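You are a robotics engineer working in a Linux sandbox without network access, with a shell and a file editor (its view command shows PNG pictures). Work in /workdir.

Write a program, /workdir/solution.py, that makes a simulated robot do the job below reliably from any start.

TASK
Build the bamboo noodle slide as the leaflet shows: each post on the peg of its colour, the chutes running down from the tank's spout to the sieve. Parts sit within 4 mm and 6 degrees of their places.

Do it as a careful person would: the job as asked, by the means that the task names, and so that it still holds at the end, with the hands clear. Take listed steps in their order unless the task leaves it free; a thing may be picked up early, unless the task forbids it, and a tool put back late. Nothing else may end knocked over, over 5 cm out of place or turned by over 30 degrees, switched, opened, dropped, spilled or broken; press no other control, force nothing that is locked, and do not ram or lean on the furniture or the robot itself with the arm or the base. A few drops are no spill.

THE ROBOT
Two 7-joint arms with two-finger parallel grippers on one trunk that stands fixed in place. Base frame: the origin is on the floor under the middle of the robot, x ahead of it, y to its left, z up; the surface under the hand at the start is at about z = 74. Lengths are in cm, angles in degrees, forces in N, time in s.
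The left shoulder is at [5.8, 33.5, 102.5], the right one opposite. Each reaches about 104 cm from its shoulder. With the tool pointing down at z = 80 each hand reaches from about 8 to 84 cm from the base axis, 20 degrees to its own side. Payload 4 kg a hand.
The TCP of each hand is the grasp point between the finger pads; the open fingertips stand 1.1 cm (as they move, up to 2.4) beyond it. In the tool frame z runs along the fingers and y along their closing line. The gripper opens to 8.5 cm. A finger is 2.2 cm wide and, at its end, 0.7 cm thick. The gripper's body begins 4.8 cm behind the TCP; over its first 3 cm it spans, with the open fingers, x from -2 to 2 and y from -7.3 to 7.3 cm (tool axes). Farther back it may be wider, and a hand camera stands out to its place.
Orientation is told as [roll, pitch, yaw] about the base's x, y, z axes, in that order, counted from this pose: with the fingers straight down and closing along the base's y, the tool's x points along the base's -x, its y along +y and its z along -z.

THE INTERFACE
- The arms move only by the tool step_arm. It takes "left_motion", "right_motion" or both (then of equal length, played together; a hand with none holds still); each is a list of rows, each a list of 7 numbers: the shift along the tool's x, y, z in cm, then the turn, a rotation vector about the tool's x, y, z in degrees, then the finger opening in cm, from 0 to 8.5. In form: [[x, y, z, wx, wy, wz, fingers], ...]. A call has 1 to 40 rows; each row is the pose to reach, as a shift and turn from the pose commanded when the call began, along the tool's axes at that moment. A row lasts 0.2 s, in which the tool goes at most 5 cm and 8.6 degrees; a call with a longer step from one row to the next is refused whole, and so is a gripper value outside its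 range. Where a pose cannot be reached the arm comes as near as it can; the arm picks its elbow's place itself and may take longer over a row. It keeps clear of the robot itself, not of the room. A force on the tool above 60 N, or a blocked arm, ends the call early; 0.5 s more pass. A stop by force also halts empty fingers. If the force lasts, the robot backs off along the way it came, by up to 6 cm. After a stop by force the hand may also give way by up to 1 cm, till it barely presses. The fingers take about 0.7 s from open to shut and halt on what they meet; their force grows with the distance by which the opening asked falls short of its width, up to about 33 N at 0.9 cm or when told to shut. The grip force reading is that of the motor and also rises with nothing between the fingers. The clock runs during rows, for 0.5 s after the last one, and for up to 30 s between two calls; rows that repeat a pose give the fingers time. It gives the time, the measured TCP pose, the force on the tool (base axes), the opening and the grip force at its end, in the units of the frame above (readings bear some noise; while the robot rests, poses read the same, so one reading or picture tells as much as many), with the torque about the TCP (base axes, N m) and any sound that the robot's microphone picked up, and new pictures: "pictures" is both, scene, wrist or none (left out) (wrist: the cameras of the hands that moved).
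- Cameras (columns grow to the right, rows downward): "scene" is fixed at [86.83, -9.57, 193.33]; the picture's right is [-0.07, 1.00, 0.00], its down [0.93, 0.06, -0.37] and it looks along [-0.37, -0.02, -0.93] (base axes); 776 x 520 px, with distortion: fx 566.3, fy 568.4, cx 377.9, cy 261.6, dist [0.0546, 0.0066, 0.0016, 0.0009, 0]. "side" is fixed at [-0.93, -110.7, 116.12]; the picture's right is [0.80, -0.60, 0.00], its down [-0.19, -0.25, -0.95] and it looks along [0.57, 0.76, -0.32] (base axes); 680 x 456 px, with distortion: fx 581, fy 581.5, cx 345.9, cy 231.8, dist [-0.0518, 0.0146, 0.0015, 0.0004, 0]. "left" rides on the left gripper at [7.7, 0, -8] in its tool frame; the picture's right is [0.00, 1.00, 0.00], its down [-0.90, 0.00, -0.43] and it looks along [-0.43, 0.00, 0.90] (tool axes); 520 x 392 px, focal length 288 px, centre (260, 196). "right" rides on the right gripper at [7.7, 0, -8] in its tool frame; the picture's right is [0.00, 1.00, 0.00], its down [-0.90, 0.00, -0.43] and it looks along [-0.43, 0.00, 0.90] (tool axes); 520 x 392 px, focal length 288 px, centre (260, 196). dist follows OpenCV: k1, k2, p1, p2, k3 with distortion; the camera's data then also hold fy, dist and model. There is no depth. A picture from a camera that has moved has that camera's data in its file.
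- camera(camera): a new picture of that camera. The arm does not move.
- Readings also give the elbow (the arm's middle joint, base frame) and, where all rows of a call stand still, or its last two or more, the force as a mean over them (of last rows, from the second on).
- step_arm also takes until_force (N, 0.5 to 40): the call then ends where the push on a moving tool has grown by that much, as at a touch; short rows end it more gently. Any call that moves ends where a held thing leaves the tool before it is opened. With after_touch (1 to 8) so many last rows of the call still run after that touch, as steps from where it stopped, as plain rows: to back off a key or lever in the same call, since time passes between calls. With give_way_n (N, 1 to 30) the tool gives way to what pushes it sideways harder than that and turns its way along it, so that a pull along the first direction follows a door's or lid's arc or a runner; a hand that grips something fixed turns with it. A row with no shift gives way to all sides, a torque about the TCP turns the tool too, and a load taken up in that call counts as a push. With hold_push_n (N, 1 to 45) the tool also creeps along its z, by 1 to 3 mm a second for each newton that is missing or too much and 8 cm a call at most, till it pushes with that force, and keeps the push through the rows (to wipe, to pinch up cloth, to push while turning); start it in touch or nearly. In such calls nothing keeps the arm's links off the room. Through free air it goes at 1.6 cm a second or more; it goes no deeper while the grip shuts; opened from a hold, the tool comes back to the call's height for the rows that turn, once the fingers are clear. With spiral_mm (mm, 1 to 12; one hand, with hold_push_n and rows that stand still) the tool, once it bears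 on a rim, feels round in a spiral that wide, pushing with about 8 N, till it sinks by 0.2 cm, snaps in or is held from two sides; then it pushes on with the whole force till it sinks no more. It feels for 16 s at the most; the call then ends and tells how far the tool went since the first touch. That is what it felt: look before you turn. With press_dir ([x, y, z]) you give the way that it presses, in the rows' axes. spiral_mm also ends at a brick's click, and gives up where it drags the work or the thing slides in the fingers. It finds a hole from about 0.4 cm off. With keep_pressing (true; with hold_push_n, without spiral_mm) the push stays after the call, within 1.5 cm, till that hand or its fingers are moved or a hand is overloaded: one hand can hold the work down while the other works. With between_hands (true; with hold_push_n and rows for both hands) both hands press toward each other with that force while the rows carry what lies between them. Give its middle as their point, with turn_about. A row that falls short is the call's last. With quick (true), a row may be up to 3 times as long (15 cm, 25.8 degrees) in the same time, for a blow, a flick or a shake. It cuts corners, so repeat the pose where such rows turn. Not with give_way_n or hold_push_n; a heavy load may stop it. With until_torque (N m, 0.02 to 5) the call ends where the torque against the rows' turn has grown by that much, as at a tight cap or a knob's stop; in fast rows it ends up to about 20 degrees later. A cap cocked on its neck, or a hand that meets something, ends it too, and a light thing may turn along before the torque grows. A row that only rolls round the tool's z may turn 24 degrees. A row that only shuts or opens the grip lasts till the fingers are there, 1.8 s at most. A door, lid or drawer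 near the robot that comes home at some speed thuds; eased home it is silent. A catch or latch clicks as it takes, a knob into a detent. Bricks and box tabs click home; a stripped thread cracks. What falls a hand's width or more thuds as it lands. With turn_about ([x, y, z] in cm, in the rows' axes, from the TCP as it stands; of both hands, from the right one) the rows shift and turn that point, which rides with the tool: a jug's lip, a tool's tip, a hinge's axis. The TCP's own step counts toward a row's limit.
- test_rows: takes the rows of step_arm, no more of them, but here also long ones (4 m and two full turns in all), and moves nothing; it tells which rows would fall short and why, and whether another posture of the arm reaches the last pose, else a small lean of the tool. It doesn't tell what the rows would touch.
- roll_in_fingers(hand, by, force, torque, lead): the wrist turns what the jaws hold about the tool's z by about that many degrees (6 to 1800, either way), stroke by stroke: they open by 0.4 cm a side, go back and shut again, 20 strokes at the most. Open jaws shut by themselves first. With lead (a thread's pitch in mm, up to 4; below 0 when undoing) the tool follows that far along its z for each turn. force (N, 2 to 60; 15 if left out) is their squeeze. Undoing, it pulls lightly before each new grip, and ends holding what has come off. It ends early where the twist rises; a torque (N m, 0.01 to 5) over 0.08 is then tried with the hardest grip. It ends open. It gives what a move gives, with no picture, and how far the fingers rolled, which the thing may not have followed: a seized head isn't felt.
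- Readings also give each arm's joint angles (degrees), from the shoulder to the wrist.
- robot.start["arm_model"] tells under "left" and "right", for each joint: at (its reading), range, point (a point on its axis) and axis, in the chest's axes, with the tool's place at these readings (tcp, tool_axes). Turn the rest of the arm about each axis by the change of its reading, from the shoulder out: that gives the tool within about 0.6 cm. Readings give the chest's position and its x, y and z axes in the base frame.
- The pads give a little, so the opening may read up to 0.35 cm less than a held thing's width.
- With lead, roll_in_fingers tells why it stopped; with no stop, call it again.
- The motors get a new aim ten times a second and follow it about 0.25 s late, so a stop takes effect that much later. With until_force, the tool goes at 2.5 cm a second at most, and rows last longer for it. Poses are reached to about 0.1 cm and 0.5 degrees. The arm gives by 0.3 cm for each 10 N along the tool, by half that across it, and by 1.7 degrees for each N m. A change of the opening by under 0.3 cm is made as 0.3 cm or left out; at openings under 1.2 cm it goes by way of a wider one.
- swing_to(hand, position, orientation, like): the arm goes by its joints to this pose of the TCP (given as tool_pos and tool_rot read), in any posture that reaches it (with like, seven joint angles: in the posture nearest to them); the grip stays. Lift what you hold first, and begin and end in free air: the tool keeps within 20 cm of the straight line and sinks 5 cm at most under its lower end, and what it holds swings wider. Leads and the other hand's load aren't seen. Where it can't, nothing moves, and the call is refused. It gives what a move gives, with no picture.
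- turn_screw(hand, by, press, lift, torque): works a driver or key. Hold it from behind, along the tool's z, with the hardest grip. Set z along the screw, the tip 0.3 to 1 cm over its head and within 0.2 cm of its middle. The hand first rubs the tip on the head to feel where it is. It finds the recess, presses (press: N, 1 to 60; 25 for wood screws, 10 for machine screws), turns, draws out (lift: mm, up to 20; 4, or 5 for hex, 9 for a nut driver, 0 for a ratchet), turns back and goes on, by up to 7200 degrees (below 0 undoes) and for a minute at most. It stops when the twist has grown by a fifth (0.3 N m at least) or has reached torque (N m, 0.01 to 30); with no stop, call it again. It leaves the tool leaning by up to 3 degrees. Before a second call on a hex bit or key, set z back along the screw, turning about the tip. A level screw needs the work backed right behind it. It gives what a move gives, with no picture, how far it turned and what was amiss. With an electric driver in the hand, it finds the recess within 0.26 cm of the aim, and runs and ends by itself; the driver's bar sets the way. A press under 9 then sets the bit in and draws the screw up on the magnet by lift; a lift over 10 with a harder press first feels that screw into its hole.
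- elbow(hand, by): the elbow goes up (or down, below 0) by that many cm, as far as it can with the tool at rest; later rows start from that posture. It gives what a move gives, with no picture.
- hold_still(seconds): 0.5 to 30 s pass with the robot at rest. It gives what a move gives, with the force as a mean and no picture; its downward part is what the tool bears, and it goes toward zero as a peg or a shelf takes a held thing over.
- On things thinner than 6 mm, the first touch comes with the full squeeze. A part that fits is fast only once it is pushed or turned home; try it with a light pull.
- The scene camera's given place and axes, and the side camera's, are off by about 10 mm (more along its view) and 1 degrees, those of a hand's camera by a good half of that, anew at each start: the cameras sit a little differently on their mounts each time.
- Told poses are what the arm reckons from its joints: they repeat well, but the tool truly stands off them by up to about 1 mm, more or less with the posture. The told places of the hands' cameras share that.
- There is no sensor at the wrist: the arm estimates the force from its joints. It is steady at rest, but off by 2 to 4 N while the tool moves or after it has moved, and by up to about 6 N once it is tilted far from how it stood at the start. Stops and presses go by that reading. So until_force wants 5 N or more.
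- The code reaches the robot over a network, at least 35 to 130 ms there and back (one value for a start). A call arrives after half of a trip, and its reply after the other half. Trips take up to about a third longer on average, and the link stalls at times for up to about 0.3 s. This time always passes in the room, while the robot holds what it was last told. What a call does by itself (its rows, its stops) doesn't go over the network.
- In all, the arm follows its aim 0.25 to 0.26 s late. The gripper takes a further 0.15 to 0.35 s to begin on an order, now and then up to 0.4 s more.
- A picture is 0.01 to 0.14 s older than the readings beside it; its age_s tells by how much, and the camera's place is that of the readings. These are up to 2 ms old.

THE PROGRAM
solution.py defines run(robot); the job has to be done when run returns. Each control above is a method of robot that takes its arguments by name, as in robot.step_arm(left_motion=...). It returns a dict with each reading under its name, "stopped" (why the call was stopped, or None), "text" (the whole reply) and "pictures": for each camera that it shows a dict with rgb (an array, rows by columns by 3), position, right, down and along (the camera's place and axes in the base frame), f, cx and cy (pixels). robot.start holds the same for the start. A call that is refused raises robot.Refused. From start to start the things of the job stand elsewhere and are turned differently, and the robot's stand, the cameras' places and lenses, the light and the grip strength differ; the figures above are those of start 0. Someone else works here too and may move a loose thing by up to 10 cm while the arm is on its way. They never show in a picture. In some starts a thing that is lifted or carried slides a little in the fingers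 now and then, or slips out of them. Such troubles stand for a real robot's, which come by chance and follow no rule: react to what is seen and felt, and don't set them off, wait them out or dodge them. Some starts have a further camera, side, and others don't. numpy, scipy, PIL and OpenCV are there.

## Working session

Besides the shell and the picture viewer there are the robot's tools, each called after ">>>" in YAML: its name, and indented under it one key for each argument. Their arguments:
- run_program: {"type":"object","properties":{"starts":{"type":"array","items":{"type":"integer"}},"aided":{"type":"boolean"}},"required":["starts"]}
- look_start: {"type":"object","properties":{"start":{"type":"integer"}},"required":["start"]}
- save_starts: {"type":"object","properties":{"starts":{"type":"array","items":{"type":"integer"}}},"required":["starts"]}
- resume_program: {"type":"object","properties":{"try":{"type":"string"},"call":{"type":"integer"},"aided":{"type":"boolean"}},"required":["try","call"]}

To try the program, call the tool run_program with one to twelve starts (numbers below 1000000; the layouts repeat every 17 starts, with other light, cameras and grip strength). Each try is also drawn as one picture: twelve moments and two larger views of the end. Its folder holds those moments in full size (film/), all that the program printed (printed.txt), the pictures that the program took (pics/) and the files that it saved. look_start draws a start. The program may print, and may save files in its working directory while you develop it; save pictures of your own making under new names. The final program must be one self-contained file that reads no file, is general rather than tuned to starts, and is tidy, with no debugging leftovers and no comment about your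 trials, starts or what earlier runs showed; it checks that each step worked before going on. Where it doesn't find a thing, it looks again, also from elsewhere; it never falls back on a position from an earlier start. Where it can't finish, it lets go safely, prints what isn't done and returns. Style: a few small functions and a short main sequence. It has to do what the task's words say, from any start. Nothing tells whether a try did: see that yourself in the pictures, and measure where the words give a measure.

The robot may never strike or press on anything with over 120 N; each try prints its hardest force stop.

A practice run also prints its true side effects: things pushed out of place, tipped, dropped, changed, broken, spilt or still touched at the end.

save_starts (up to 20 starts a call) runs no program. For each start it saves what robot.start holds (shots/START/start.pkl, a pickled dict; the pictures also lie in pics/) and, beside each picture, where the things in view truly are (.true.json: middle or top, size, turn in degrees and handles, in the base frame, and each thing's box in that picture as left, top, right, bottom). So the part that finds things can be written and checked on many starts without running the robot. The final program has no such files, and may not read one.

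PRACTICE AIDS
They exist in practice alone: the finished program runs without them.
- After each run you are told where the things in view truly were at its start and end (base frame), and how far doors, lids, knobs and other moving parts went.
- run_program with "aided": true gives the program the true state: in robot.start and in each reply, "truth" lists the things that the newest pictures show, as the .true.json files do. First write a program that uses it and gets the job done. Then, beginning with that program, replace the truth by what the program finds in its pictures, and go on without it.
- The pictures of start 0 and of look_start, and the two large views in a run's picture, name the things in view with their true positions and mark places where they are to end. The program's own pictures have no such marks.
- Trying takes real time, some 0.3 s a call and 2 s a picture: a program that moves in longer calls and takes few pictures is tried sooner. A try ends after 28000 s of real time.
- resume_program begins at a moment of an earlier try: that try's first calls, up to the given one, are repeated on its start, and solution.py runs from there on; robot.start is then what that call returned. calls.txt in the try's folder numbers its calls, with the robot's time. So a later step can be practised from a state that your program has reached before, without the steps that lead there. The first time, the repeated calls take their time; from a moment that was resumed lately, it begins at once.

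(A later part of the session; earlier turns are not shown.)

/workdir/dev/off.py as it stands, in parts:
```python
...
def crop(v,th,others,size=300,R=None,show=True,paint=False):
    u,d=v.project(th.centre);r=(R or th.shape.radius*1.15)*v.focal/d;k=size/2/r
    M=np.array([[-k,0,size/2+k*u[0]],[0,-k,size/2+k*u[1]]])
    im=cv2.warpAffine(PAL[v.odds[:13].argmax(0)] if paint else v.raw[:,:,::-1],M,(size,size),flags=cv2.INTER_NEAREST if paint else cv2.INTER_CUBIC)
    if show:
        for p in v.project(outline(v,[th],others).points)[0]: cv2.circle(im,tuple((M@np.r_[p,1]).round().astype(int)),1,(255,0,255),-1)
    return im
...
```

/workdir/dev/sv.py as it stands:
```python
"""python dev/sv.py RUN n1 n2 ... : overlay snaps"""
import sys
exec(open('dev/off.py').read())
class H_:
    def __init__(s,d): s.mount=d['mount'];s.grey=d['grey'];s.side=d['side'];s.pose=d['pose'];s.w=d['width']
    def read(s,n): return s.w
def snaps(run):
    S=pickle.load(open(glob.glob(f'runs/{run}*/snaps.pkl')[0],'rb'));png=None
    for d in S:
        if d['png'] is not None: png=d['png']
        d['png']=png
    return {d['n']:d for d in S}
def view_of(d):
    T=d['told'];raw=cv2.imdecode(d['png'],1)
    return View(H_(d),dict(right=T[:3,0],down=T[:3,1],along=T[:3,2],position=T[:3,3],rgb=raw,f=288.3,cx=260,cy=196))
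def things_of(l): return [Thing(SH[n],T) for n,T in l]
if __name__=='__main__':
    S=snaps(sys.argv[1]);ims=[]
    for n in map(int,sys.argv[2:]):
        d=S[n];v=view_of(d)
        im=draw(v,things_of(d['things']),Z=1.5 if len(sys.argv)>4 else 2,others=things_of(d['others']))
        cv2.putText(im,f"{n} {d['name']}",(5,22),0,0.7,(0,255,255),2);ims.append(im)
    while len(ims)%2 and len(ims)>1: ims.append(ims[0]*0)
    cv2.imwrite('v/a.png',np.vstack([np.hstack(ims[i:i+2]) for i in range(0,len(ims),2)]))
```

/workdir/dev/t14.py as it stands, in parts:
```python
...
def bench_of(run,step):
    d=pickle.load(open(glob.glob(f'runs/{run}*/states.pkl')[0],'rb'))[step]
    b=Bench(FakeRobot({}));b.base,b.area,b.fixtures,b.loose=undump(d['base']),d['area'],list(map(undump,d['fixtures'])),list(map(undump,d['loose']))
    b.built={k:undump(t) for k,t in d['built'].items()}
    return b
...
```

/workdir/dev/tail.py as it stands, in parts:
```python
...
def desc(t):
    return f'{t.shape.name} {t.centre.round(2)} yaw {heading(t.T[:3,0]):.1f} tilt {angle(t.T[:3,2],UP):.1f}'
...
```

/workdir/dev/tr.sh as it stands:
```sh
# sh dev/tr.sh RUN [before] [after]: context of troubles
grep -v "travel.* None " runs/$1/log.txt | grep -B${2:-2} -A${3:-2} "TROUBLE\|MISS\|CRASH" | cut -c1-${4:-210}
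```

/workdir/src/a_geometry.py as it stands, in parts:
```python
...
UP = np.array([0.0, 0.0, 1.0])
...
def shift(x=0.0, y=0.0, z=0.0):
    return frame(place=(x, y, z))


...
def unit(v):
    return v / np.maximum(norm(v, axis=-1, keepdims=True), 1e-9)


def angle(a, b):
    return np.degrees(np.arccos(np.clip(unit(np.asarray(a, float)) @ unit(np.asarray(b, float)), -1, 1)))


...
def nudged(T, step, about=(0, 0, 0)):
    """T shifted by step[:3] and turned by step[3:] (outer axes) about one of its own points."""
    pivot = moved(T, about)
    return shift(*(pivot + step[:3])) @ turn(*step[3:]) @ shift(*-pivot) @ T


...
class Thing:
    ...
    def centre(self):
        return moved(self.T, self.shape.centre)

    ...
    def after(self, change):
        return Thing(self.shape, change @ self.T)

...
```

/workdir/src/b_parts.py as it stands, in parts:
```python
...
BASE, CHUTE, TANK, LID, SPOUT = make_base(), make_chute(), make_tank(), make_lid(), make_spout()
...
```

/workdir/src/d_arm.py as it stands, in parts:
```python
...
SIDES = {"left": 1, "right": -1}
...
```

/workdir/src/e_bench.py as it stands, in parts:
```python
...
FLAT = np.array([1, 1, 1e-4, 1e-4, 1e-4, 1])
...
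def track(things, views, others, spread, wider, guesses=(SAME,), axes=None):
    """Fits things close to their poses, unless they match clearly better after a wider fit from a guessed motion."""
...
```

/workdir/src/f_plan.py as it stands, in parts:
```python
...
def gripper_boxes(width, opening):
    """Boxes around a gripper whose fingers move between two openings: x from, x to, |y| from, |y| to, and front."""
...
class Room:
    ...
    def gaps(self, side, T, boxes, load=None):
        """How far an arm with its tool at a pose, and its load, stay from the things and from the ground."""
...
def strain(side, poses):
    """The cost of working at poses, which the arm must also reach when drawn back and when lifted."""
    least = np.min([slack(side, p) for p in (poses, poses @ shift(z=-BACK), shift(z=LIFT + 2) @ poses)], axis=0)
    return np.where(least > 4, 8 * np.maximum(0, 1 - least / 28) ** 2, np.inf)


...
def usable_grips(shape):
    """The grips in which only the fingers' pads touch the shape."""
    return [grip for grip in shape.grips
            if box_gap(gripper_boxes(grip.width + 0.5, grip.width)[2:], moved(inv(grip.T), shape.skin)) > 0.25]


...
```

>>> run_program:
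  starts: [21,23,24,25,26,27]
  aided: true

```text
start 21: the program ran to its end; ended at 823 s after 345 calls; force stops 0; side effects: none; picture: runs/025_start21/film.png
truly, at the start (base frame, cm): noodle slide base middle [43.6, -9.3, 75.7], turned -87.0 degrees; red-banded bamboo post middle [47.6, 11.9, 77.3], turned 151.0 degrees; red-banded bamboo post middle [35.3, 33.6, 77.3], turned 88.0 degrees; yellow-banded bamboo post middle [51.0, 19.2, 79.2], turned -90.0 degrees; yellow-banded bamboo post middle [32.6, 14.9, 79.2], turned -164.0 degrees; blue-banded bamboo post middle [51.0, 25.4, 81.1], turned -90.0 degrees; blue-banded bamboo post middle [57.8, 25.4, 81.1], turned -90.0 degrees; white-banded bamboo post middle [51.0, 31.6, 82.8], turned -90.0 degrees; white-banded bamboo post middle [57.8, 31.6, 82.8], turned -90.0 degrees; bamboo chute middle [47.3, -41.1, 77.2], turned 87.0 degrees; bamboo chute middle [54.1, -41.4, 77.2], turned 87.0 degrees; bamboo chute middle [60.9, -41.7, 77.2], turned -93.0 degrees; bamboo water tank middle [45.2, 39.7, 78.0], turned 5.0 degrees; cane spout middle [64.1, 34.0, 74.6], turned 153.0 degrees; tank lid middle [29.0, 29.1, 75.7], turned 1.0 degrees; striped dipping cup middle [43.2, 21.7, 77.1], turned -90.0 degrees
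truly, at the end (base frame, cm): noodle slide base middle [43.6, -9.3, 75.7], turned -87.0 degrees; red-banded bamboo post middle [35.0, -18.8, 78.1], turned 139.0 degrees; red-banded bamboo post middle [34.4, -7.8, 78.1], turned -27.0 degrees; yellow-banded bamboo post middle [39.5, -20.0, 80.0], turned -122.0 degrees; yellow-banded bamboo post middle [50.5, -19.4, 80.0], turned -162.0 degrees; blue-banded bamboo post middle [51.6, -3.9, 81.9], turned -87.0 degrees; blue-banded bamboo post middle [52.1, -14.8, 81.9], turned 138.0 degrees; white-banded bamboo post middle [53.9, 3.4, 83.6], turned -87.0 degrees; white-banded bamboo post middle [48.7, 3.2, 83.6], turned -88.0 degrees; bamboo chute middle [34.7, -13.3, 82.0], turned 92.0 degrees; bamboo chute middle [51.9, -9.3, 89.6], turned -87.0 degrees; bamboo chute middle [45.0, -19.7, 85.8], turned -177.0 degrees; bamboo water tank middle [51.3, 2.5, 94.6], turned -89.0 degrees; cane spout middle [51.4, -2.3, 93.9], turned 91.0 degrees; tank lid middle [51.2, 3.2, 99.2], turned -72.0 degrees; striped dipping cup middle [44.1, -5.4, 77.9], turned -132.0 degrees
Trying again: the right hand was stopped on its way.
Trying again: the left hand was stopped on its way.
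Trying again: the left hand was stopped on its way.
The slide is built.

start 23: the program ran to its end; ended at 824 s after 325 calls; force stops 0; side effects: none; picture: runs/025_start23/film.png
truly, at the start (base frame, cm): noodle slide base middle [46.6, -23.3, 75.7], turned -90.0 degrees; red-banded bamboo post middle [47.5, -2.7, 77.3], turned 106.0 degrees; red-banded bamboo post middle [33.0, 22.4, 75.2], turned -3.0 degrees; yellow-banded bamboo post middle [51.0, 4.2, 79.2], turned -90.0 degrees; yellow-banded bamboo post middle [74.9, 17.2, 78.4], turned -128.0 degrees; blue-banded bamboo post middle [51.0, 10.4, 81.1], turned -90.0 degrees; blue-banded bamboo post middle [57.8, 10.4, 81.1], turned -90.0 degrees; white-banded bamboo post middle [51.0, 16.6, 82.8], turned -90.0 degrees; white-banded bamboo post middle [57.8, 16.6, 82.8], turned -90.0 degrees; bamboo chute middle [46.9, -55.1, 77.2], turned 92.0 degrees; bamboo chute middle [53.7, -54.8, 77.2], turned 92.0 degrees; bamboo chute middle [60.5, -54.6, 77.2], turned -88.0 degrees; bamboo water tank middle [39.5, 21.9, 78.5], turned -4.0 degrees; cane spout middle [63.5, 23.6, 74.6], turned 13.0 degrees; tank lid middle [55.0, 25.6, 75.3], turned 148.0 degrees; striped dipping cup middle [40.7, 2.6, 77.1], turned 171.0 degrees
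truly, at the end (base frame, cm): noodle slide base middle [46.6, -23.3, 75.7], turned -90.0 degrees; red-banded bamboo post middle [37.5, -32.4, 78.1], turned 61.0 degrees; red-banded bamboo post middle [37.5, -21.4, 78.1], turned 166.0 degrees; yellow-banded bamboo post middle [53.0, -33.8, 80.0], turned -90.0 degrees; yellow-banded bamboo post middle [42.0, -33.8, 80.0], turned 171.0 degrees; blue-banded bamboo post middle [54.9, -18.4, 81.9], turned -90.0 degrees; blue-banded bamboo post middle [54.8, -29.4, 81.9], turned 75.0 degrees; white-banded bamboo post middle [52.2, -11.2, 83.6], turned -89.0 degrees; white-banded bamboo post middle [57.5, -11.2, 83.6], turned -90.0 degrees; bamboo chute middle [37.5, -26.9, 82.0], turned 90.0 degrees; bamboo chute middle [54.9, -23.9, 89.6], turned -90.0 degrees; bamboo chute middle [47.5, -33.8, 85.8], turned 180.0 degrees; bamboo water tank middle [54.9, -12.0, 94.6], turned -90.0 degrees; cane spout middle [54.9, -16.8, 93.9], turned -89.0 degrees; tank lid middle [54.9, -11.2, 99.2], turned 88.0 degrees; striped dipping cup middle [47.3, -19.6, 77.9], turned 171.0 degrees
The slide is built.

start 24: the program ran to its end; ended at 877 s after 358 calls; force stops 0; side effects: none; picture: runs/025_start24/film.png
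truly, at the start (base frame, cm): noodle slide base middle [43.0, -8.8, 75.7], turned -92.0 degrees; red-banded bamboo post middle [46.0, 13.0, 77.3], turned -90.0 degrees; red-banded bamboo post middle [35.5, 39.2, 76.5], turned -126.0 degrees; yellow-banded bamboo post middle [46.0, 19.2, 79.2], turned -90.0 degrees; yellow-banded bamboo post middle [61.1, 32.3, 78.4], turned 105.0 degrees; blue-banded bamboo post middle [46.0, 25.4, 81.1], turned -90.0 degrees; blue-banded bamboo post middle [52.8, 25.4, 81.1], turned -90.0 degrees; white-banded bamboo post middle [46.0, 31.6, 82.8], turned -90.0 degrees; white-banded bamboo post middle [52.8, 31.6, 82.8], turned -90.0 degrees; bamboo chute middle [41.0, -40.9, 77.2], turned 90.0 degrees; bamboo chute middle [47.8, -40.9, 77.2], turned 90.0 degrees; bamboo chute middle [54.6, -40.9, 77.2], turned -90.0 degrees; bamboo water tank middle [44.1, 40.7, 78.0], turned 2.0 degrees; cane spout middle [37.1, 31.5, 75.4], turned 150.0 degrees; tank lid middle [30.2, 21.7, 76.1], turned -90.0 degrees; striped dipping cup middle [38.2, 21.7, 77.1], turned -90.0 degrees
truly, at the end (base frame, cm): noodle slide base middle [43.0, -8.8, 75.7], turned -92.0 degrees; red-banded bamboo post middle [33.9, -6.7, 78.1], turned -135.0 degrees; red-banded bamboo post middle [33.7, -17.7, 78.1], turned -143.0 degrees; yellow-banded bamboo post middle [49.1, -19.5, 80.0], turned -91.0 degrees; yellow-banded bamboo post middle [38.1, -19.2, 80.0], turned 104.0 degrees; blue-banded bamboo post middle [51.1, -15.0, 81.9], turned 104.0 degrees; blue-banded bamboo post middle [51.3, -4.1, 81.9], turned -91.0 degrees; white-banded bamboo post middle [48.9, 3.2, 83.6], turned -92.0 degrees; white-banded bamboo post middle [54.1, 3.0, 83.6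], turned -92.0 degrees; bamboo chute middle [51.2, -9.6, 89.6], turned -91.0 degrees; bamboo chute middle [33.8, -12.2, 82.0], turned 89.0 degrees; bamboo chute middle [43.7, -19.3, 85.8], turned 179.0 degrees; bamboo water tank middle [51.5, 2.3, 94.6], turned -91.0 degrees; cane spout middle [51.5, -2.5, 93.9], turned 90.0 degrees; tank lid middle [51.5, 3.1, 99.2], turned -91.0 degrees; striped dipping cup middle [43.8, -5.1, 77.9], turned -91.0 degrees
Trying again: the base is not where it was.
Trying again: the red post did not lift.
The slide is built.

start 25: the program ran to its end; ended at 692 s after 292 calls; force stops 0; side effects: none; picture: runs/025_start25/film.png
truly, at the start (base frame, cm): noodle slide base middle [47.4, -24.4, 75.7], turned -88.0 degrees; red-banded bamboo post middle [42.7, -2.1, 77.3], turned -3.0 degrees; red-banded bamboo post middle [77.6, 22.2, 76.5], turned 128.0 degrees; yellow-banded bamboo post middle [51.0, 4.2, 79.2], turned -90.0 degrees; yellow-banded bamboo post middle [37.2, -2.7, 79.2], turned -15.0 degrees; blue-banded bamboo post middle [51.0, 10.4, 81.1], turned -90.0 degrees; blue-banded bamboo post middle [57.8, 10.4, 81.1], turned -90.0 degrees; white-banded bamboo post middle [51.0, 16.6, 82.8], turned -90.0 degrees; white-banded bamboo post middle [57.8, 16.6, 82.8], turned -90.0 degrees; bamboo chute middle [46.4, -55.7, 77.2], turned 84.0 degrees; bamboo chute middle [53.2, -56.5, 77.2], turned 84.0 degrees; bamboo chute middle [60.0, -64.2, 77.2], turned 89.0 degrees; bamboo water tank middle [42.4, 14.3, 78.8], turned -90.0 degrees; cane spout middle [56.5, 0.8, 75.4], turned -21.0 degrees; tank lid middle [30.3, -1.4, 76.0], turned -83.0 degrees; striped dipping cup middle [43.2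, 6.7, 77.1], turned -90.0 degrees
truly, at the end (base frame, cm): noodle slide base middle [47.4, -24.4, 75.7], turned -88.0 degrees; red-banded bamboo post middle [38.6, -33.7, 78.1], turned -2.0 degrees; red-banded bamboo post middle [38.3, -22.7, 78.1], turned 26.0 degrees; yellow-banded bamboo post middle [54.1, -34.7, 80.0], turned -88.0 degrees; yellow-banded bamboo post middle [43.1, -35.0, 80.0], turned -13.0 degrees; blue-banded bamboo post middle [55.5, -19.2, 81.9], turned -88.0 degrees; blue-banded bamboo post middle [55.8, -30.1, 81.9], turned 76.0 degrees; white-banded bamboo post middle [52.6, -12.1, 83.6], turned -88.0 degrees; white-banded bamboo post middle [57.8, -11.9, 83.6], turned -88.0 degrees; bamboo chute middle [55.7, -24.7, 89.6], turned -89.0 degrees; bamboo chute middle [48.6, -34.8, 85.8], turned -179.0 degrees; bamboo chute middle [38.4, -28.2, 82.0], turned 92.0 degrees; bamboo water tank middle [55.3, -12.8, 94.6], turned -88.0 degrees; cane spout middle [55.4, -17.5, 93.9], turned -87.0 degrees; tank lid middle [55.3, -12.1, 99.2], turned -156.0 degrees; striped dipping cup middle [47.1, -28.4, 77.9], turned 136.0 degrees
Trying again: things have moved.
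The slide is built.

start 26: the program ran to its end; ended at 752 s after 307 calls; force stops 0; side effects: none; picture: runs/025_start26/film.png
truly, at the start (base frame, cm): noodle slide base middle [47.0, -24.0, 75.7], turned -90.0 degrees; red-banded bamboo post middle [50.9, -2.4, 77.3], turned -90.0 degrees; red-banded bamboo post middle [56.0, 2.6, 77.3], turned -59.0 degrees; yellow-banded bamboo post middle [50.9, 3.8, 79.2], turned -90.0 degrees; yellow-banded bamboo post middle [63.5, -17.2, 78.4], turned 164.0 degrees; blue-banded bamboo post middle [50.9, 10.0, 81.1], turned -90.0 degrees; blue-banded bamboo post middle [57.7, 10.0, 81.1], turned -90.0 degrees; white-banded bamboo post middle [50.8, 16.2, 82.8], turned -90.0 degrees; white-banded bamboo post middle [57.6, 16.2, 82.8], turned -90.0 degrees; bamboo chute middle [46.0, -56.2, 77.2], turned 99.0 degrees; bamboo chute middle [52.7, -55.1, 77.2], turned 99.0 degrees; bamboo chute middle [59.4, -54.1, 77.2], turned -81.0 degrees; bamboo water tank middle [42.3, 13.9, 78.8], turned -90.0 degrees; cane spout middle [30.2, -17.7, 74.6], turned -125.0 degrees; tank lid middle [33.3, -2.0, 76.1], turned -38.0 degrees; striped dipping cup middle [43.5, -1.5, 77.1], turned -106.0 degrees
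truly, at the end (base frame, cm): noodle slide base middle [47.0, -24.0, 75.7], turned -90.0 degrees; red-banded bamboo post middle [37.9, -33.1, 78.1], turned -45.0 degrees; red-banded bamboo post middle [37.9, -22.1, 78.1], turned -178.0 degrees; yellow-banded bamboo post middle [42.4, -34.5, 80.0], turned -135.0 degrees; yellow-banded bamboo post middle [53.4, -34.5, 80.0], turned 164.0 degrees; blue-banded bamboo post middle [55.2, -19.0, 81.9], turned -90.0 degrees; blue-banded bamboo post middle [55.2, -30.0, 81.9], turned 75.0 degrees; white-banded bamboo post middle [52.6, -11.8, 83.6], turned -90.0 degrees; white-banded bamboo post middle [57.8, -11.8, 83.6], turned -90.0 degrees; bamboo chute middle [48.0, -34.5, 85.8], turned 180.0 degrees; bamboo chute middle [55.3, -24.5, 89.6], turned -90.0 degrees; bamboo chute middle [37.9, -27.7, 82.0], turned 90.0 degrees; bamboo water tank middle [55.2, -12.6, 94.6], turned -90.0 degrees; cane spout middle [55.2, -17.4, 93.9], turned 90.0 degrees; tank lid middle [55.2, -11.9, 99.2], turned -38.0 degrees; striped dipping cup middle [47.6, -20.2, 77.9], turned -106.0 degrees
Trying again: the left hand was stopped on its way.
The slide is built.

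start 27: the program ran to its end; ended at 699 s after 289 calls; force stops 0; side effects: none; picture: runs/025_start27/film.png
truly, at the start (base frame, cm): noodle slide base middle [43.9, -25.4, 75.7], turned 2.0 degrees; red-banded bamboo post middle [44.1, -2.9, 77.3], turned -66.0 degrees; red-banded bamboo post middle [54.8, 0.1, 77.3], turned -53.0 degrees; yellow-banded bamboo post middle [46.0, 4.2, 79.2], turned -90.0 degrees; yellow-banded bamboo post middle [50.6, -0.6, 79.2], turned -173.0 degrees; blue-banded bamboo post middle [46.0, 10.4, 81.1], turned -90.0 degrees; blue-banded bamboo post middle [52.8, 10.4, 81.1], turned -90.0 degrees; white-banded bamboo post middle [46.0, 16.6, 82.8], turned -90.0 degrees; white-banded bamboo post middle [52.8, 16.6, 82.8], turned -90.0 degrees; bamboo chute middle [39.5, -54.1, 77.2], turned 89.0 degrees; bamboo chute middle [46.3, -54.2, 77.2], turned 89.0 degrees; bamboo chute middle [55.6, -57.6, 76.9], turned -113.0 degrees; bamboo water tank middle [60.1, 27.6, 78.0], turned 36.0 degrees; cane spout middle [32.2, 15.4, 75.4], turned -118.0 degrees; tank lid middle [56.6, -6.7, 75.8], turned -170.0 degrees; striped dipping cup middle [39.2, 8.6, 77.1], turned 99.0 degrees
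truly, at the end (base frame, cm): noodle slide base middle [43.9, -25.4, 75.7], turned 2.0 degrees; red-banded bamboo post middle [53.3, -34.3, 78.1], turned -46.0 degrees; red-banded bamboo post middle [42.3, -34.5, 78.1], turned -67.0 degrees; yellow-banded bamboo post middle [54.5, -29.7, 80.0], turned -88.0 degrees; yellow-banded bamboo post middle [54.2, -18.7, 80.0], turned -171.0 degrees; blue-banded bamboo post middle [49.7, -17.1, 81.9], turned -134.0 degrees; blue-banded bamboo post middle [38.7, -17.4, 81.9], turned -89.0 degrees; white-banded bamboo post middle [31.4, -15.0, 83.6], turned -89.0 degrees; white-banded bamboo post middle [31.6, -20.2, 83.6], turned -134.0 degrees; bamboo chute middle [44.2, -17.3, 89.6], turned 2.0 degrees; bamboo chute middle [54.4, -24.3, 85.8], turned -88.0 degrees; bamboo chute middle [47.7, -34.4, 82.0], turned -179.0 degrees; bamboo water tank middle [32.3, -17.6, 94.6], turned 1.0 degrees; cane spout middle [37.1, -17.5, 93.9], turned -178.0 degrees; tank lid middle [31.6, -17.6, 99.2], turned -170.0 degrees; striped dipping cup middle [48.0, -25.6, 77.9], turned 86.0 degrees
Trying again: the spout cannot be reached.
The slide is built.
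```

```bash
cd /workdir; grep untwist runs/025*/log.txt; sh dev/tr.sh 025_start21 1 1 150 | grep -v "^--"; echo; sh dev/tr.sh 025_start24 3 6 190; echo; sh dev/tr.sh 025_start27 3 3 190 | tail -8; sh dev/tr.sh 025_start26 1 1 150 | grep -B1 -A1 TROU
```

```text
runs/025_start21/log.txt:[2 13s] untwist [-38.4  20.8   1.2  74.5  -0.6  84.8  39.8] [-0.05  0.02 -0.07 -0.2   0.   -0.2 ]
runs/025_start27/log.txt:[266 640s] untwist [-38.4  20.9   0.9  74.3  -0.3  84.7  39.4] [ 0.12  0.12 -0.06  0.    0.   -0.1 ]
[86 240s] travel right [43.13  6.38 87.21] stopped in row 6 (right hand): the held thing left the tool; the commanded pose is now the measured one [ 1
[86 240s] TROUBLE 3 the right hand was stopped on its way
[92 252s] search 0.63 sieve [ 37.32 -51.95  76.43] yaw -179.9 tilt 0.3 
[167 432s] touch True 0.77 [-0.1  0.6 -0.5] [-0.01  0.03  0.77  0.34  0.07 -0.45]
[167 432s] MISS (0, 0)
[170 435s] load #40 0.6 [-0.01  0.01  0.01 -0.41 -3.   -0.09] 4.18 chute [ 28.1  -17.51  85.49] yaw 92.9 tilt 3.2 true [27.9, -17.5, 85.5] 93.0 5
[172 440s] touch True 1.07 [ 1.1 -1.4 -0.3] [-0.11  0.11  1.07  0.24 -0.04  0.14]
[172 440s] MISS (0, 0)
[175 444s] load #44 0.61 [ 0.01 -0.03 -0.07 -1.55  0.44 -0.23] 4.18 chute [ 27.99 -17.39  85.45] yaw 93.2 tilt 1.8 true [27.7, -17.4, 85.4] 93.0 3
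[177 449s] touch True 1.09 [-0.5  1.   1.2] [ 0.01 -0.01  1.09  0.2  -0.19 -0.23]
[177 449s] MISS (0.19, 90)
[180 452s] load #48 0.57 [-0.07  0.02  0.02  1.58  1.51  0.25] 4.18 chute [ 27.96 -17.37  85.49] yaw 92.9 tilt 1.9 true [27.7, -17.4, 85.5] 93.0 4
[223 540s] touch True 2.04 [-0.9  0.4  1.9] [ 0.02 -0.01  2.04  0.19 -0.03  0.03]
[223 540s] MISS (0, 0)
[226 544s] load #68 0.32 [-0.14 -0.01  0.24 -0.02 -0.11 -0.01] 2.3 blue post [ 53.31 -12.42  85.83] yaw 48.4 tilt 0.3 true [53.4, -12.5, 85.9] 139.0 0
[277 653s] travel left [ 51.32   7.84 100.98] stopped in row 6 (left hand): the held thing left the tool; the commanded pose is now the measured one [
[277 653s] TROUBLE 15 the left hand was stopped on its way
[283 668s] search 0.43 tank [45.6  38.54 78.45] yaw -7.6 tilt 6.5 true [45.7, 38.5, 78.4] -8.0 6
[289 684s] travel left [ 56.93   6.53 101.02] stopped in row 1 (left hand): the held thing left the tool; the commanded pose is now the measured one [
[289 684s] TROUBLE 15 the left hand was stopped on its way
[295 696s] search 0.44 tank [44.13 38.5  78.04] yaw -22.7 tilt 0.4 true [44.1, 38.5, 78.0] -23.0 0

[45 142s] grasp None 0.87 0.93 44.7 [-0.08  0.    0.08  0.1  -0.17 -0.05]
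[48 149s] load #2 0.32 [-0.01 -0.04 -0.04 -0.91  0.42  0.04] 0.87 tub [35.66  0.52 80.5 ] yaw 163.5 tilt 0.7 
[48 149s] site #3 0.25 [ 0.02  0.    0.   -0.   -0.    0.  ] base [42.9  -8.94 75.71] yaw -91.6 tilt 0.0 true [43.0, -8.8, 75.7] -92.0 0
[48 149s] TROUBLE 0 the base is not where it was
[50 157s] load #4 0.49 [-0.01  0.02 -0.01 -0.11  0.12  0.04] 0.87 tub [72.64 28.81 78.59] yaw 164.9 tilt 0.5 
[52 161s] down [ 0.05  0.02  0.07 -0.37 -0.24 -0.19]
[63 187s] follow 0.63 [-0.01 -0.02 -0.   -0.   -0.   -0.03]
[63 187s] plan 0 left 0.9 tub [72.41 28.96 76.05] yaw 164.8 tilt 0.0 [ 70.11  32.98  78.15  -4.08  -2.34 209.79] [40.2   0.35 79.75  0.13  4.7  88.38] False
[66 203s] measure #5 0.62 [ 0.04 -0.03 -0.    0.   -0.    0.  ] tub [72.45 28.94 76.05] yaw 164.8 tilt 0.0 
[68 207s] grasp None 0.59 0.93 43.1 [-0.05 -0.02  0.03  0.09  0.05  0.2 ]
--
[126 336s] plan 5 right 3.2 red post [45.93 12.92 77.3 ] yaw 180.0 tilt 0.0 [ 45.93  12.92  79.02   0.     0.   269.96] [ 33.88  -6.73  79.82  -0.    -0.   268.44] False
[129 352s] measure #26 0.41 [ 0.01 -0.1   0.   -0.   -0.   -0.  ] red post [45.94 12.82 77.3 ] yaw 180.0 tilt 0.0 true [46.0, 13.0, 77.3] -90.0 0
[131 356s] grasp None 2.41 2.38 44.9 [-0.04 -0.07 -0.    0.   -0.1  -0.14]
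[132 358s] TROUBLE 5 the red post did not lift
[140 382s] search 0.34 red post [45.93 12.88 77.42] yaw 179.9 tilt 0.7 true [46.0, 13.0, 77.3] -103.0 0
[140 382s] plan 5 left 3.5 red post [45.93 12.88 77.3 ] yaw 179.9 tilt 0.0 [ 45.93  12.88  79.02   0.     0.   269.9 ] [33.88 -6.73 79.82 -0.   -0.   88.44] False
[142 393s] measure #27 0.43 [-0.04 -0.07  0.   -0.   -0.    0.  ] red post [45.88 12.81 77.3 ] yaw 179.9 tilt 0.0 true [46.0, 13.0, 77.3] -103.0 0
[144 397s] grasp None 2.32 2.38 45.0 [-0.06  0.09 -0.04 -0.   -0.1   0.01]
[147 404s] load #28 0.28 [-0.02  0.   -0.01 -0.    0.44 -0.  ] 2.32 red post [33.93 -6.76 82.31] yaw 148.8 tilt 0.4 true [34.0, -6.6, 82.3] -135.0 0
[147 404s] site #29 0.34 [ 0.04 -0.03  0.   -0.   -0.    0.1 ] base [42.95 -8.91 75.71] yaw -91.5 tilt 0.0 true [43.0, -8.8, 75.7] -92.0 0
--
[186 501s] support #42 0.33 [-0.01 -0.08  0.    0.   -0.   -0.  ] red post [ 33.66 -17.89  78.1 ] yaw 163.6 tilt 0.0 true [33.7, -17.7, 78.1] -143.0 0
[186 501s] support #43 0.39 [ 0.02  0.03 -0.   -0.   -0.    0.  ] red post [33.95 -6.81 78.1 ] yaw 148.6 tilt 0.0 true [34.0, -6.7, 78.1] -135.0 0
[188 506s] touch True 1.06 [ 0.4  0.4 -0.4] [ 0.03  0.07  1.06 -0.19 -0.16  0.2 ]
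[188 506s] MISS (0, 0)
[191 510s] load #44 0.43 [ 0.06 -0.01 -0.2   0.74  0.78  0.03] 4.17 chute [ 40.75 -16.28  85.66] yaw 88.6 tilt 0.9 true [40.8, -16.3, 85.6] 88.0 4
[191 510s] site #45 0.4 [-0.12 -0.    0.    0.    0.   -0.1 ] base [42.9  -8.96 75.71] yaw -91.5 tilt 0.0 true [43.0, -8.8, 75.7] -92.0 0
[191 510s] support #46 0.42 [ 0.   -0.01 -0.   -0.    0.   -0.  ] red post [ 33.53 -17.9   78.1 ] yaw 163.5 tilt 0.0 true [33.7, -17.7, 78.1] -143.0 0
[191 510s] support #47 0.37 [-0.01 -0.   -0.   -0.   -0.   -0.  ] red post [33.84 -6.81 78.1 ] yaw 148.5 tilt 0.0 true [34.0, -6.7, 78.1] -135.0 0
[193 517s] touch True 1.07 [-0.1 -0.2  1.7] [-0.03 -0.01  1.07  0.3   0.07  0.03]
[193 517s] MISS (0, 0)
[196 522s] load #48 0.45 [-0.   -0.01 -0.02  0.71  0.23  0.05] 4.17 chute [ 40.59 -16.39  85.47] yaw 87.9 tilt 0.8 true [40.7, -16.4, 85.4] 88.0 3
[196 522s] site #49 0.42 [-0.02  0.02  0.    0.    0.    0.01] base [42.88 -8.94 75.71] yaw -91.5 tilt 0.0 true [43.0, -8.8, 75.7] -92.0 0
[196 522s] support #50 0.43 [ 0.  0. -0. -0.  0.  0.] red post [ 33.52 -17.87  78.1 ] yaw 163.5 tilt 0.0 true [33.7, -17.7, 78.1] -143.0 0
[196 522s] support #51 0.38 [ 0. -0. -0. -0. -0. -0.] red post [33.82 -6.79 78.1 ] yaw 148.5 tilt 0.0 true [34.0, -6.7, 78.1] -135.0 0
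[198 529s] touch True 1.1 [-1. -1.  1.] [ 0.05 -0.02  1.1   0.42 -0.23  0.09]
[198 529s] MISS (0.19, 90)
[201 534s] load #52 0.45 [0.   0.01 0.02 0.74 0.08 0.12] 4.17 chute [ 40.52 -16.51  85.47] yaw 88.1 tilt 1.0 true [40.6, -16.5, 85.4] 88.0 3
[201 534s] site #53 0.42 [ 0.01 -0.    0.    0.    0.   -0.04] base [42.89 -8.94 75.71] yaw -91.6 tilt 0.0 true [43.0, -8.8, 75.7] -92.0 0
[201 534s] support #54 0.43 [ 0.01 -0.   -0.   -0.   -0.   -0.  ] red post [ 33.53 -17.88  78.1 ] yaw 163.4 tilt 0.0 true [33.7, -17.7, 78.1] -143.0 0
[201 534s] support #55 0.37 [ 0. -0. -0. -0. -0. -0.] red post [33.83 -6.79 78.1 ] yaw 148.4 tilt 0.0 true [34.0, -6.7, 78.1] -135.0 0
[203 542s] touch True 0.07 [-0.6 -1.3 -0.4] [ 0.09  0.03  0.07  0.12  0.21 -0.04]
[204 542s] load #56 0.49 [-0.05  0.05  0.04 -0.57  0.98 -0.16] 4.17 chute [ 33.85 -12.2   82.08] yaw 88.6 tilt 1.1 true [33.9, -12.2, 82.1] 88.0 2
--
[321 801s] slide #103 0.1 1.25 [-1.1  0.9  2.1] [ 0.01  0.11  0.15 -0.09 -0.1  -0.01] spout [51.41 -2.3  94.17] yaw -2.6 tilt 90.1 true [51.4, -2.3, 94.2] 87.0 48
[323 802s] slide #104 0.6 1.25 [-2.3  0.7  4.6] [ 0.06  0.63 -0.01  0.01 -0.09 -0.01] spout [51.46 -1.78 94.01] yaw -2.4 tilt 90.0 true [51.5, -1.8, 94.0] 87.0 48
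[325 804s] slide #105 0.9 1.2 [-2.2  0.5  5. ] [-0.06  0.81 -0.03  0.12 -0.17 -0.03] spout [51.34 -1.6  94.  ] yaw -2.2 tilt 89.9 true [51.3, -1.6, 94.0] 88.0 48
[325 804s] MISS (0, 0)
[328 809s] load #106 0.52 [-0.44 -0.   -0.33 -0.08  8.19 -0.16] 1.2 spout [44.3  -1.17 95.47] yaw -18.6 tilt 97.1 true [44.3, -1.2, 95.4] 83.0 45
[328 809s] site #107 0.49 [ 0.   -0.01  0.   -0.   -0.    0.08] base [42.92 -8.84 75.71] yaw -91.7 tilt 0.0 true [43.0, -8.8, 75.7] -92.0 0
[328 809s] support #108 0.38 [ 0.01  0.02  0.   -0.   -0.    0.38] tank [51.61  2.38 94.6 ] yaw -92.0 tilt 0.0 true [51.5, 2.3, 94.6] -91.0 0
[331 816s] slide #109 0.1 1.1 [-1.1  1.5  3.2] [ 0.05  0.04  0.08 -0.09  0.15  0.18] spout [51.48 -2.37 94.09] yaw -1.9 tilt 90.1 true [51.5, -2.4, 94.1] 88.0 44
[333 818s] slide #110 0.6 1.1 [-2.3 -0.1  4.6] [ 0.01  0.64  0.02 -0.07  0.06  0.14] spout [51.45 -1.77 94.04] yaw -1.9 tilt 90.1 true [51.4, -1.8, 94.0] 88.0 44
[335 819s] slide #111 0.9 1.15 [-1.2  0.8  6.3] [ 0.03  0.85 -0.02  0.04 -0.02 -0.39] spout [51.49 -1.56 94.  ] yaw -2.3 tilt 90.0 true [51.5, -1.6, 94.0] 88.0 44
[335 819s] MISS (0, 0)
[338 825s] load #112 0.55 [-0.02 -0.01 -0.02  0.02 -0.1   0.11] 1.2 spout [44.41 -1.08 95.26] yaw -1.7 tilt 89.8 true [44.4, -1.2, 95.2] 88.0 44
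[338 825s] site #113 0.51 [-0.03  0.01  0.   -0.   -0.    0.01] base [42.89 -8.84 75.71] yaw -91.7 tilt 0.0 true [43.0, -8.8, 75.7] -92.0 0
[338 825s] support #114 0.47 [-0.04  0.01  0.   -0.    0.    0.62] tank [51.54  2.4  94.6 ] yaw -91.3 tilt 0.0 true [51.5, 2.3, 94.6] -91.0 0
[341 832s] slide #115 0.1 0.65 [-1.7  0.7  3.1] [ 0.01  0.13  0.09  0.12 -0.2  -0.13] spout [51.35 -2.25 94.29] yaw -1.2 tilt 89.9 true [51.4, -2.3, 94.2] 88.0 45
[343 834s] slide #116 0.6 1.4 [-1.4  1.6  1.9] [ 0.03  0.6   0.07 -0.34  0.09  0.31] spout [51.35 -1.79 94.24] yaw -1.6 tilt 90.3 true [51.4, -1.9, 94.2] 89.0 44
[347 838s] placed #117 17 0.53 [ 0.14  0.04 -0.36  1.52 -0.04  0.18] [ 0.14  0.04 -0.36] spout [51.57 -2.35 93.66] yaw 1.5 tilt 88.5 true [51.5, -2.5, 93.9] 90.0 42

[252 598s] touch True -0.14 [-3.4  1.5  3. ] [ 0.08 -0.01 -0.14  0.1   0.17 -0.01]
[255 601s] placed #81 16 0.56 [ 0.07  0.01 -0.    0.    0.    0.  ] [ 0.07  0.01 -0.  ] lid [ 31.53 -17.71  99.29] yaw -178.6 tilt 0.0 true [31.6, -17.6, 99.2] -169.0 0
[255 601s] STEP 17
[255 601s] TROUBLE 17 the spout cannot be reached
[263 624s] search 0.47 spout [32.26 15.27 75.41] yaw -112.0 tilt 90.3 true [32.2, 15.4, 75.4] -118.0 18
[263 624s] plan 17 right 8.4 spout [32.26 15.27 75.37] yaw -28.3 tilt 90.0 [ 33.11  16.86  77.62 -13.23   7.07 241.73] [ 38.86 -17.49  96.27  -0.45  14.99 181.71] False
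[266 640s] untwist [-38.4  20.9   0.9  74.3  -0.3  84.7  39.4] [ 0.12  0.12 -0.06  0.    0.   -0.1 ]
[107 285s] travel left [ 38.05 -22.14  83.1 ] stopped in row 10 (left hand): the held thing left the tool; the commanded pose is now the measured one 
[107 285s] TROUBLE 5 the left hand was stopped on its way
[114 310s] search 0.47 red post [55.44 -7.42 76.58] yaw -110.5 tilt 72.6 true [55.3, -7.3, 76.6] -18.0 74
```

```bash
cd /workdir; export OMP_NUM_THREADS=1 OPENBLAS_NUM_THREADS=1; cat > dev/t21.py <<'EOF'
exec(open('dev/t14.py').read().split("if __name__")[0])
b=bench_of('025_start27',17);sp=b.loose[0];print([desc(t) for t in b.loose],[desc(t) for t in b.fixtures],sp.T[:3,2])
room=b.room(sp)
for g in usable_grips(SPOUT):
    P=sp.T@SPOUT.spins@g.T
    for sd in SIDES:
        st=strain(sd,P)
        for T,s in zip(P,st):
            if T[2,2]<-0.95 and s<99: print(sd,g.width,g.opening,round(angle(T[:3,2],-UP)),round(s,1),np.round(room.gaps(sd,T,gripper_boxes(g.width,g.opening)),2))
EOF
python dev/t21.py | awk 'NR<2 || NR%4==0' | head -24
cat > dev/t22.py <<'EOF'
exec(open('dev/sv.py').read().split("if __name__")[0])
rng=np.random.default_rng(0);G=[];Bd=[]
for run in ['025_start24','025_start21','023_start18','020_start16','019_start11']:
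    S=snaps(run)
    for d in [d for d in S.values() if d['name']=='site'][::2]:
        v=view_of(d);site=things_of(d['things']);oth=things_of(d['others']);ax=shift(*oth[-1].centre[:2],76)
        G.append(track(site,[v],oth,FLAT*0.2,FLAT*1.2,axes=ax)[1])
        ch=nudged(site[0].T,np.r_[unit(rng.normal(size=2))*rng.uniform(4,10),0,0,0,rng.normal()*5])@inv(site[0].T)
        Bd.append(track([t.after(ch) for t in site],[v],oth,FLAT*0.2,FLAT*1.2,axes=ax)[1])
print(np.sort(G)[:10],np.sort(Bd)[-20:],np.median(Bd))
S=snaps('025_start24');ims=[]
for n in (103,104,105,109,110,111,115,116):
    d=S[n];v=view_of(d);th=things_of(d['things'])[0];ims.append(crop(v,th,[],300,R=3.5,show=False))
cv2.imwrite('v/a.png',np.vstack([np.hstack(ims[:4]),np.hstack(ims[4:])]))
EOF
python dev/t22.py
```

```text
['spout        [32.2 15.3 75.4] yaw -27 tilt 90'] ['leaflet      [ 71.1 -26.9  87.5] yaw 0 tilt 0', 'post tray    [41.1  7.3 75. ] yaw -0 tilt 0', 'chute tray   [ 40.9 -55.4  74.4] yaw -1 tilt 0'] [-0.45 -0.89 -0.  ]
right 1.2 3.0 0 0.0 [0.   0.19]
left 1.2 3.0 0 2.6 [0.   0.32]
left 1.2 2.1 0 2.3 [0.01 0.32]
right 1.2 3.0 15 0.0 [0.   0.17]
left 1.2 3.0 15 1.1 [0.   0.17]
left 1.2 2.1 15 1.9 [0.   0.17]
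right 5.2 7.0 15 0.0 [0.   0.05]
right 5.2 6.1000000000000005 15 3.2 [0.   0.04]
left 5.2 7.0 0 2.9 [0.   0.32]
right 5.2 6.1000000000000005 0 0.0 [0.   0.32]
right 5.2 7.0 15 3.2 [0.   0.04]
right 5.2 6.1000000000000005 15 0.0 [0.   0.05]
left 5.2 7.0 15 0.0 [0.   0.38]
right 5.2 7.0 15 0.0 [0.   0.38]
right 5.2 6.1000000000000005 15 3.3 [0.   0.38]
right 5.2 7.0 0 0.0 [0.   0.67]
left 5.2 7.0 15 0.0 [0.   0.38]
right 5.2 7.0 15 3.3 [0.   0.38]
right 5.2 6.1000000000000005 15 0.0 [0.   0.38]
[0.25 0.27 0.31 0.32 0.33 0.33 0.33 0.33 0.34 0.34] [0.06 0.06 0.07 0.07 0.07 0.07 0.07 0.08 0.08 0.08 0.09 0.1  0.1  0.11 0.11 0.12 0.13 0.14 0.16 0.17] 0.04912939853386149
```

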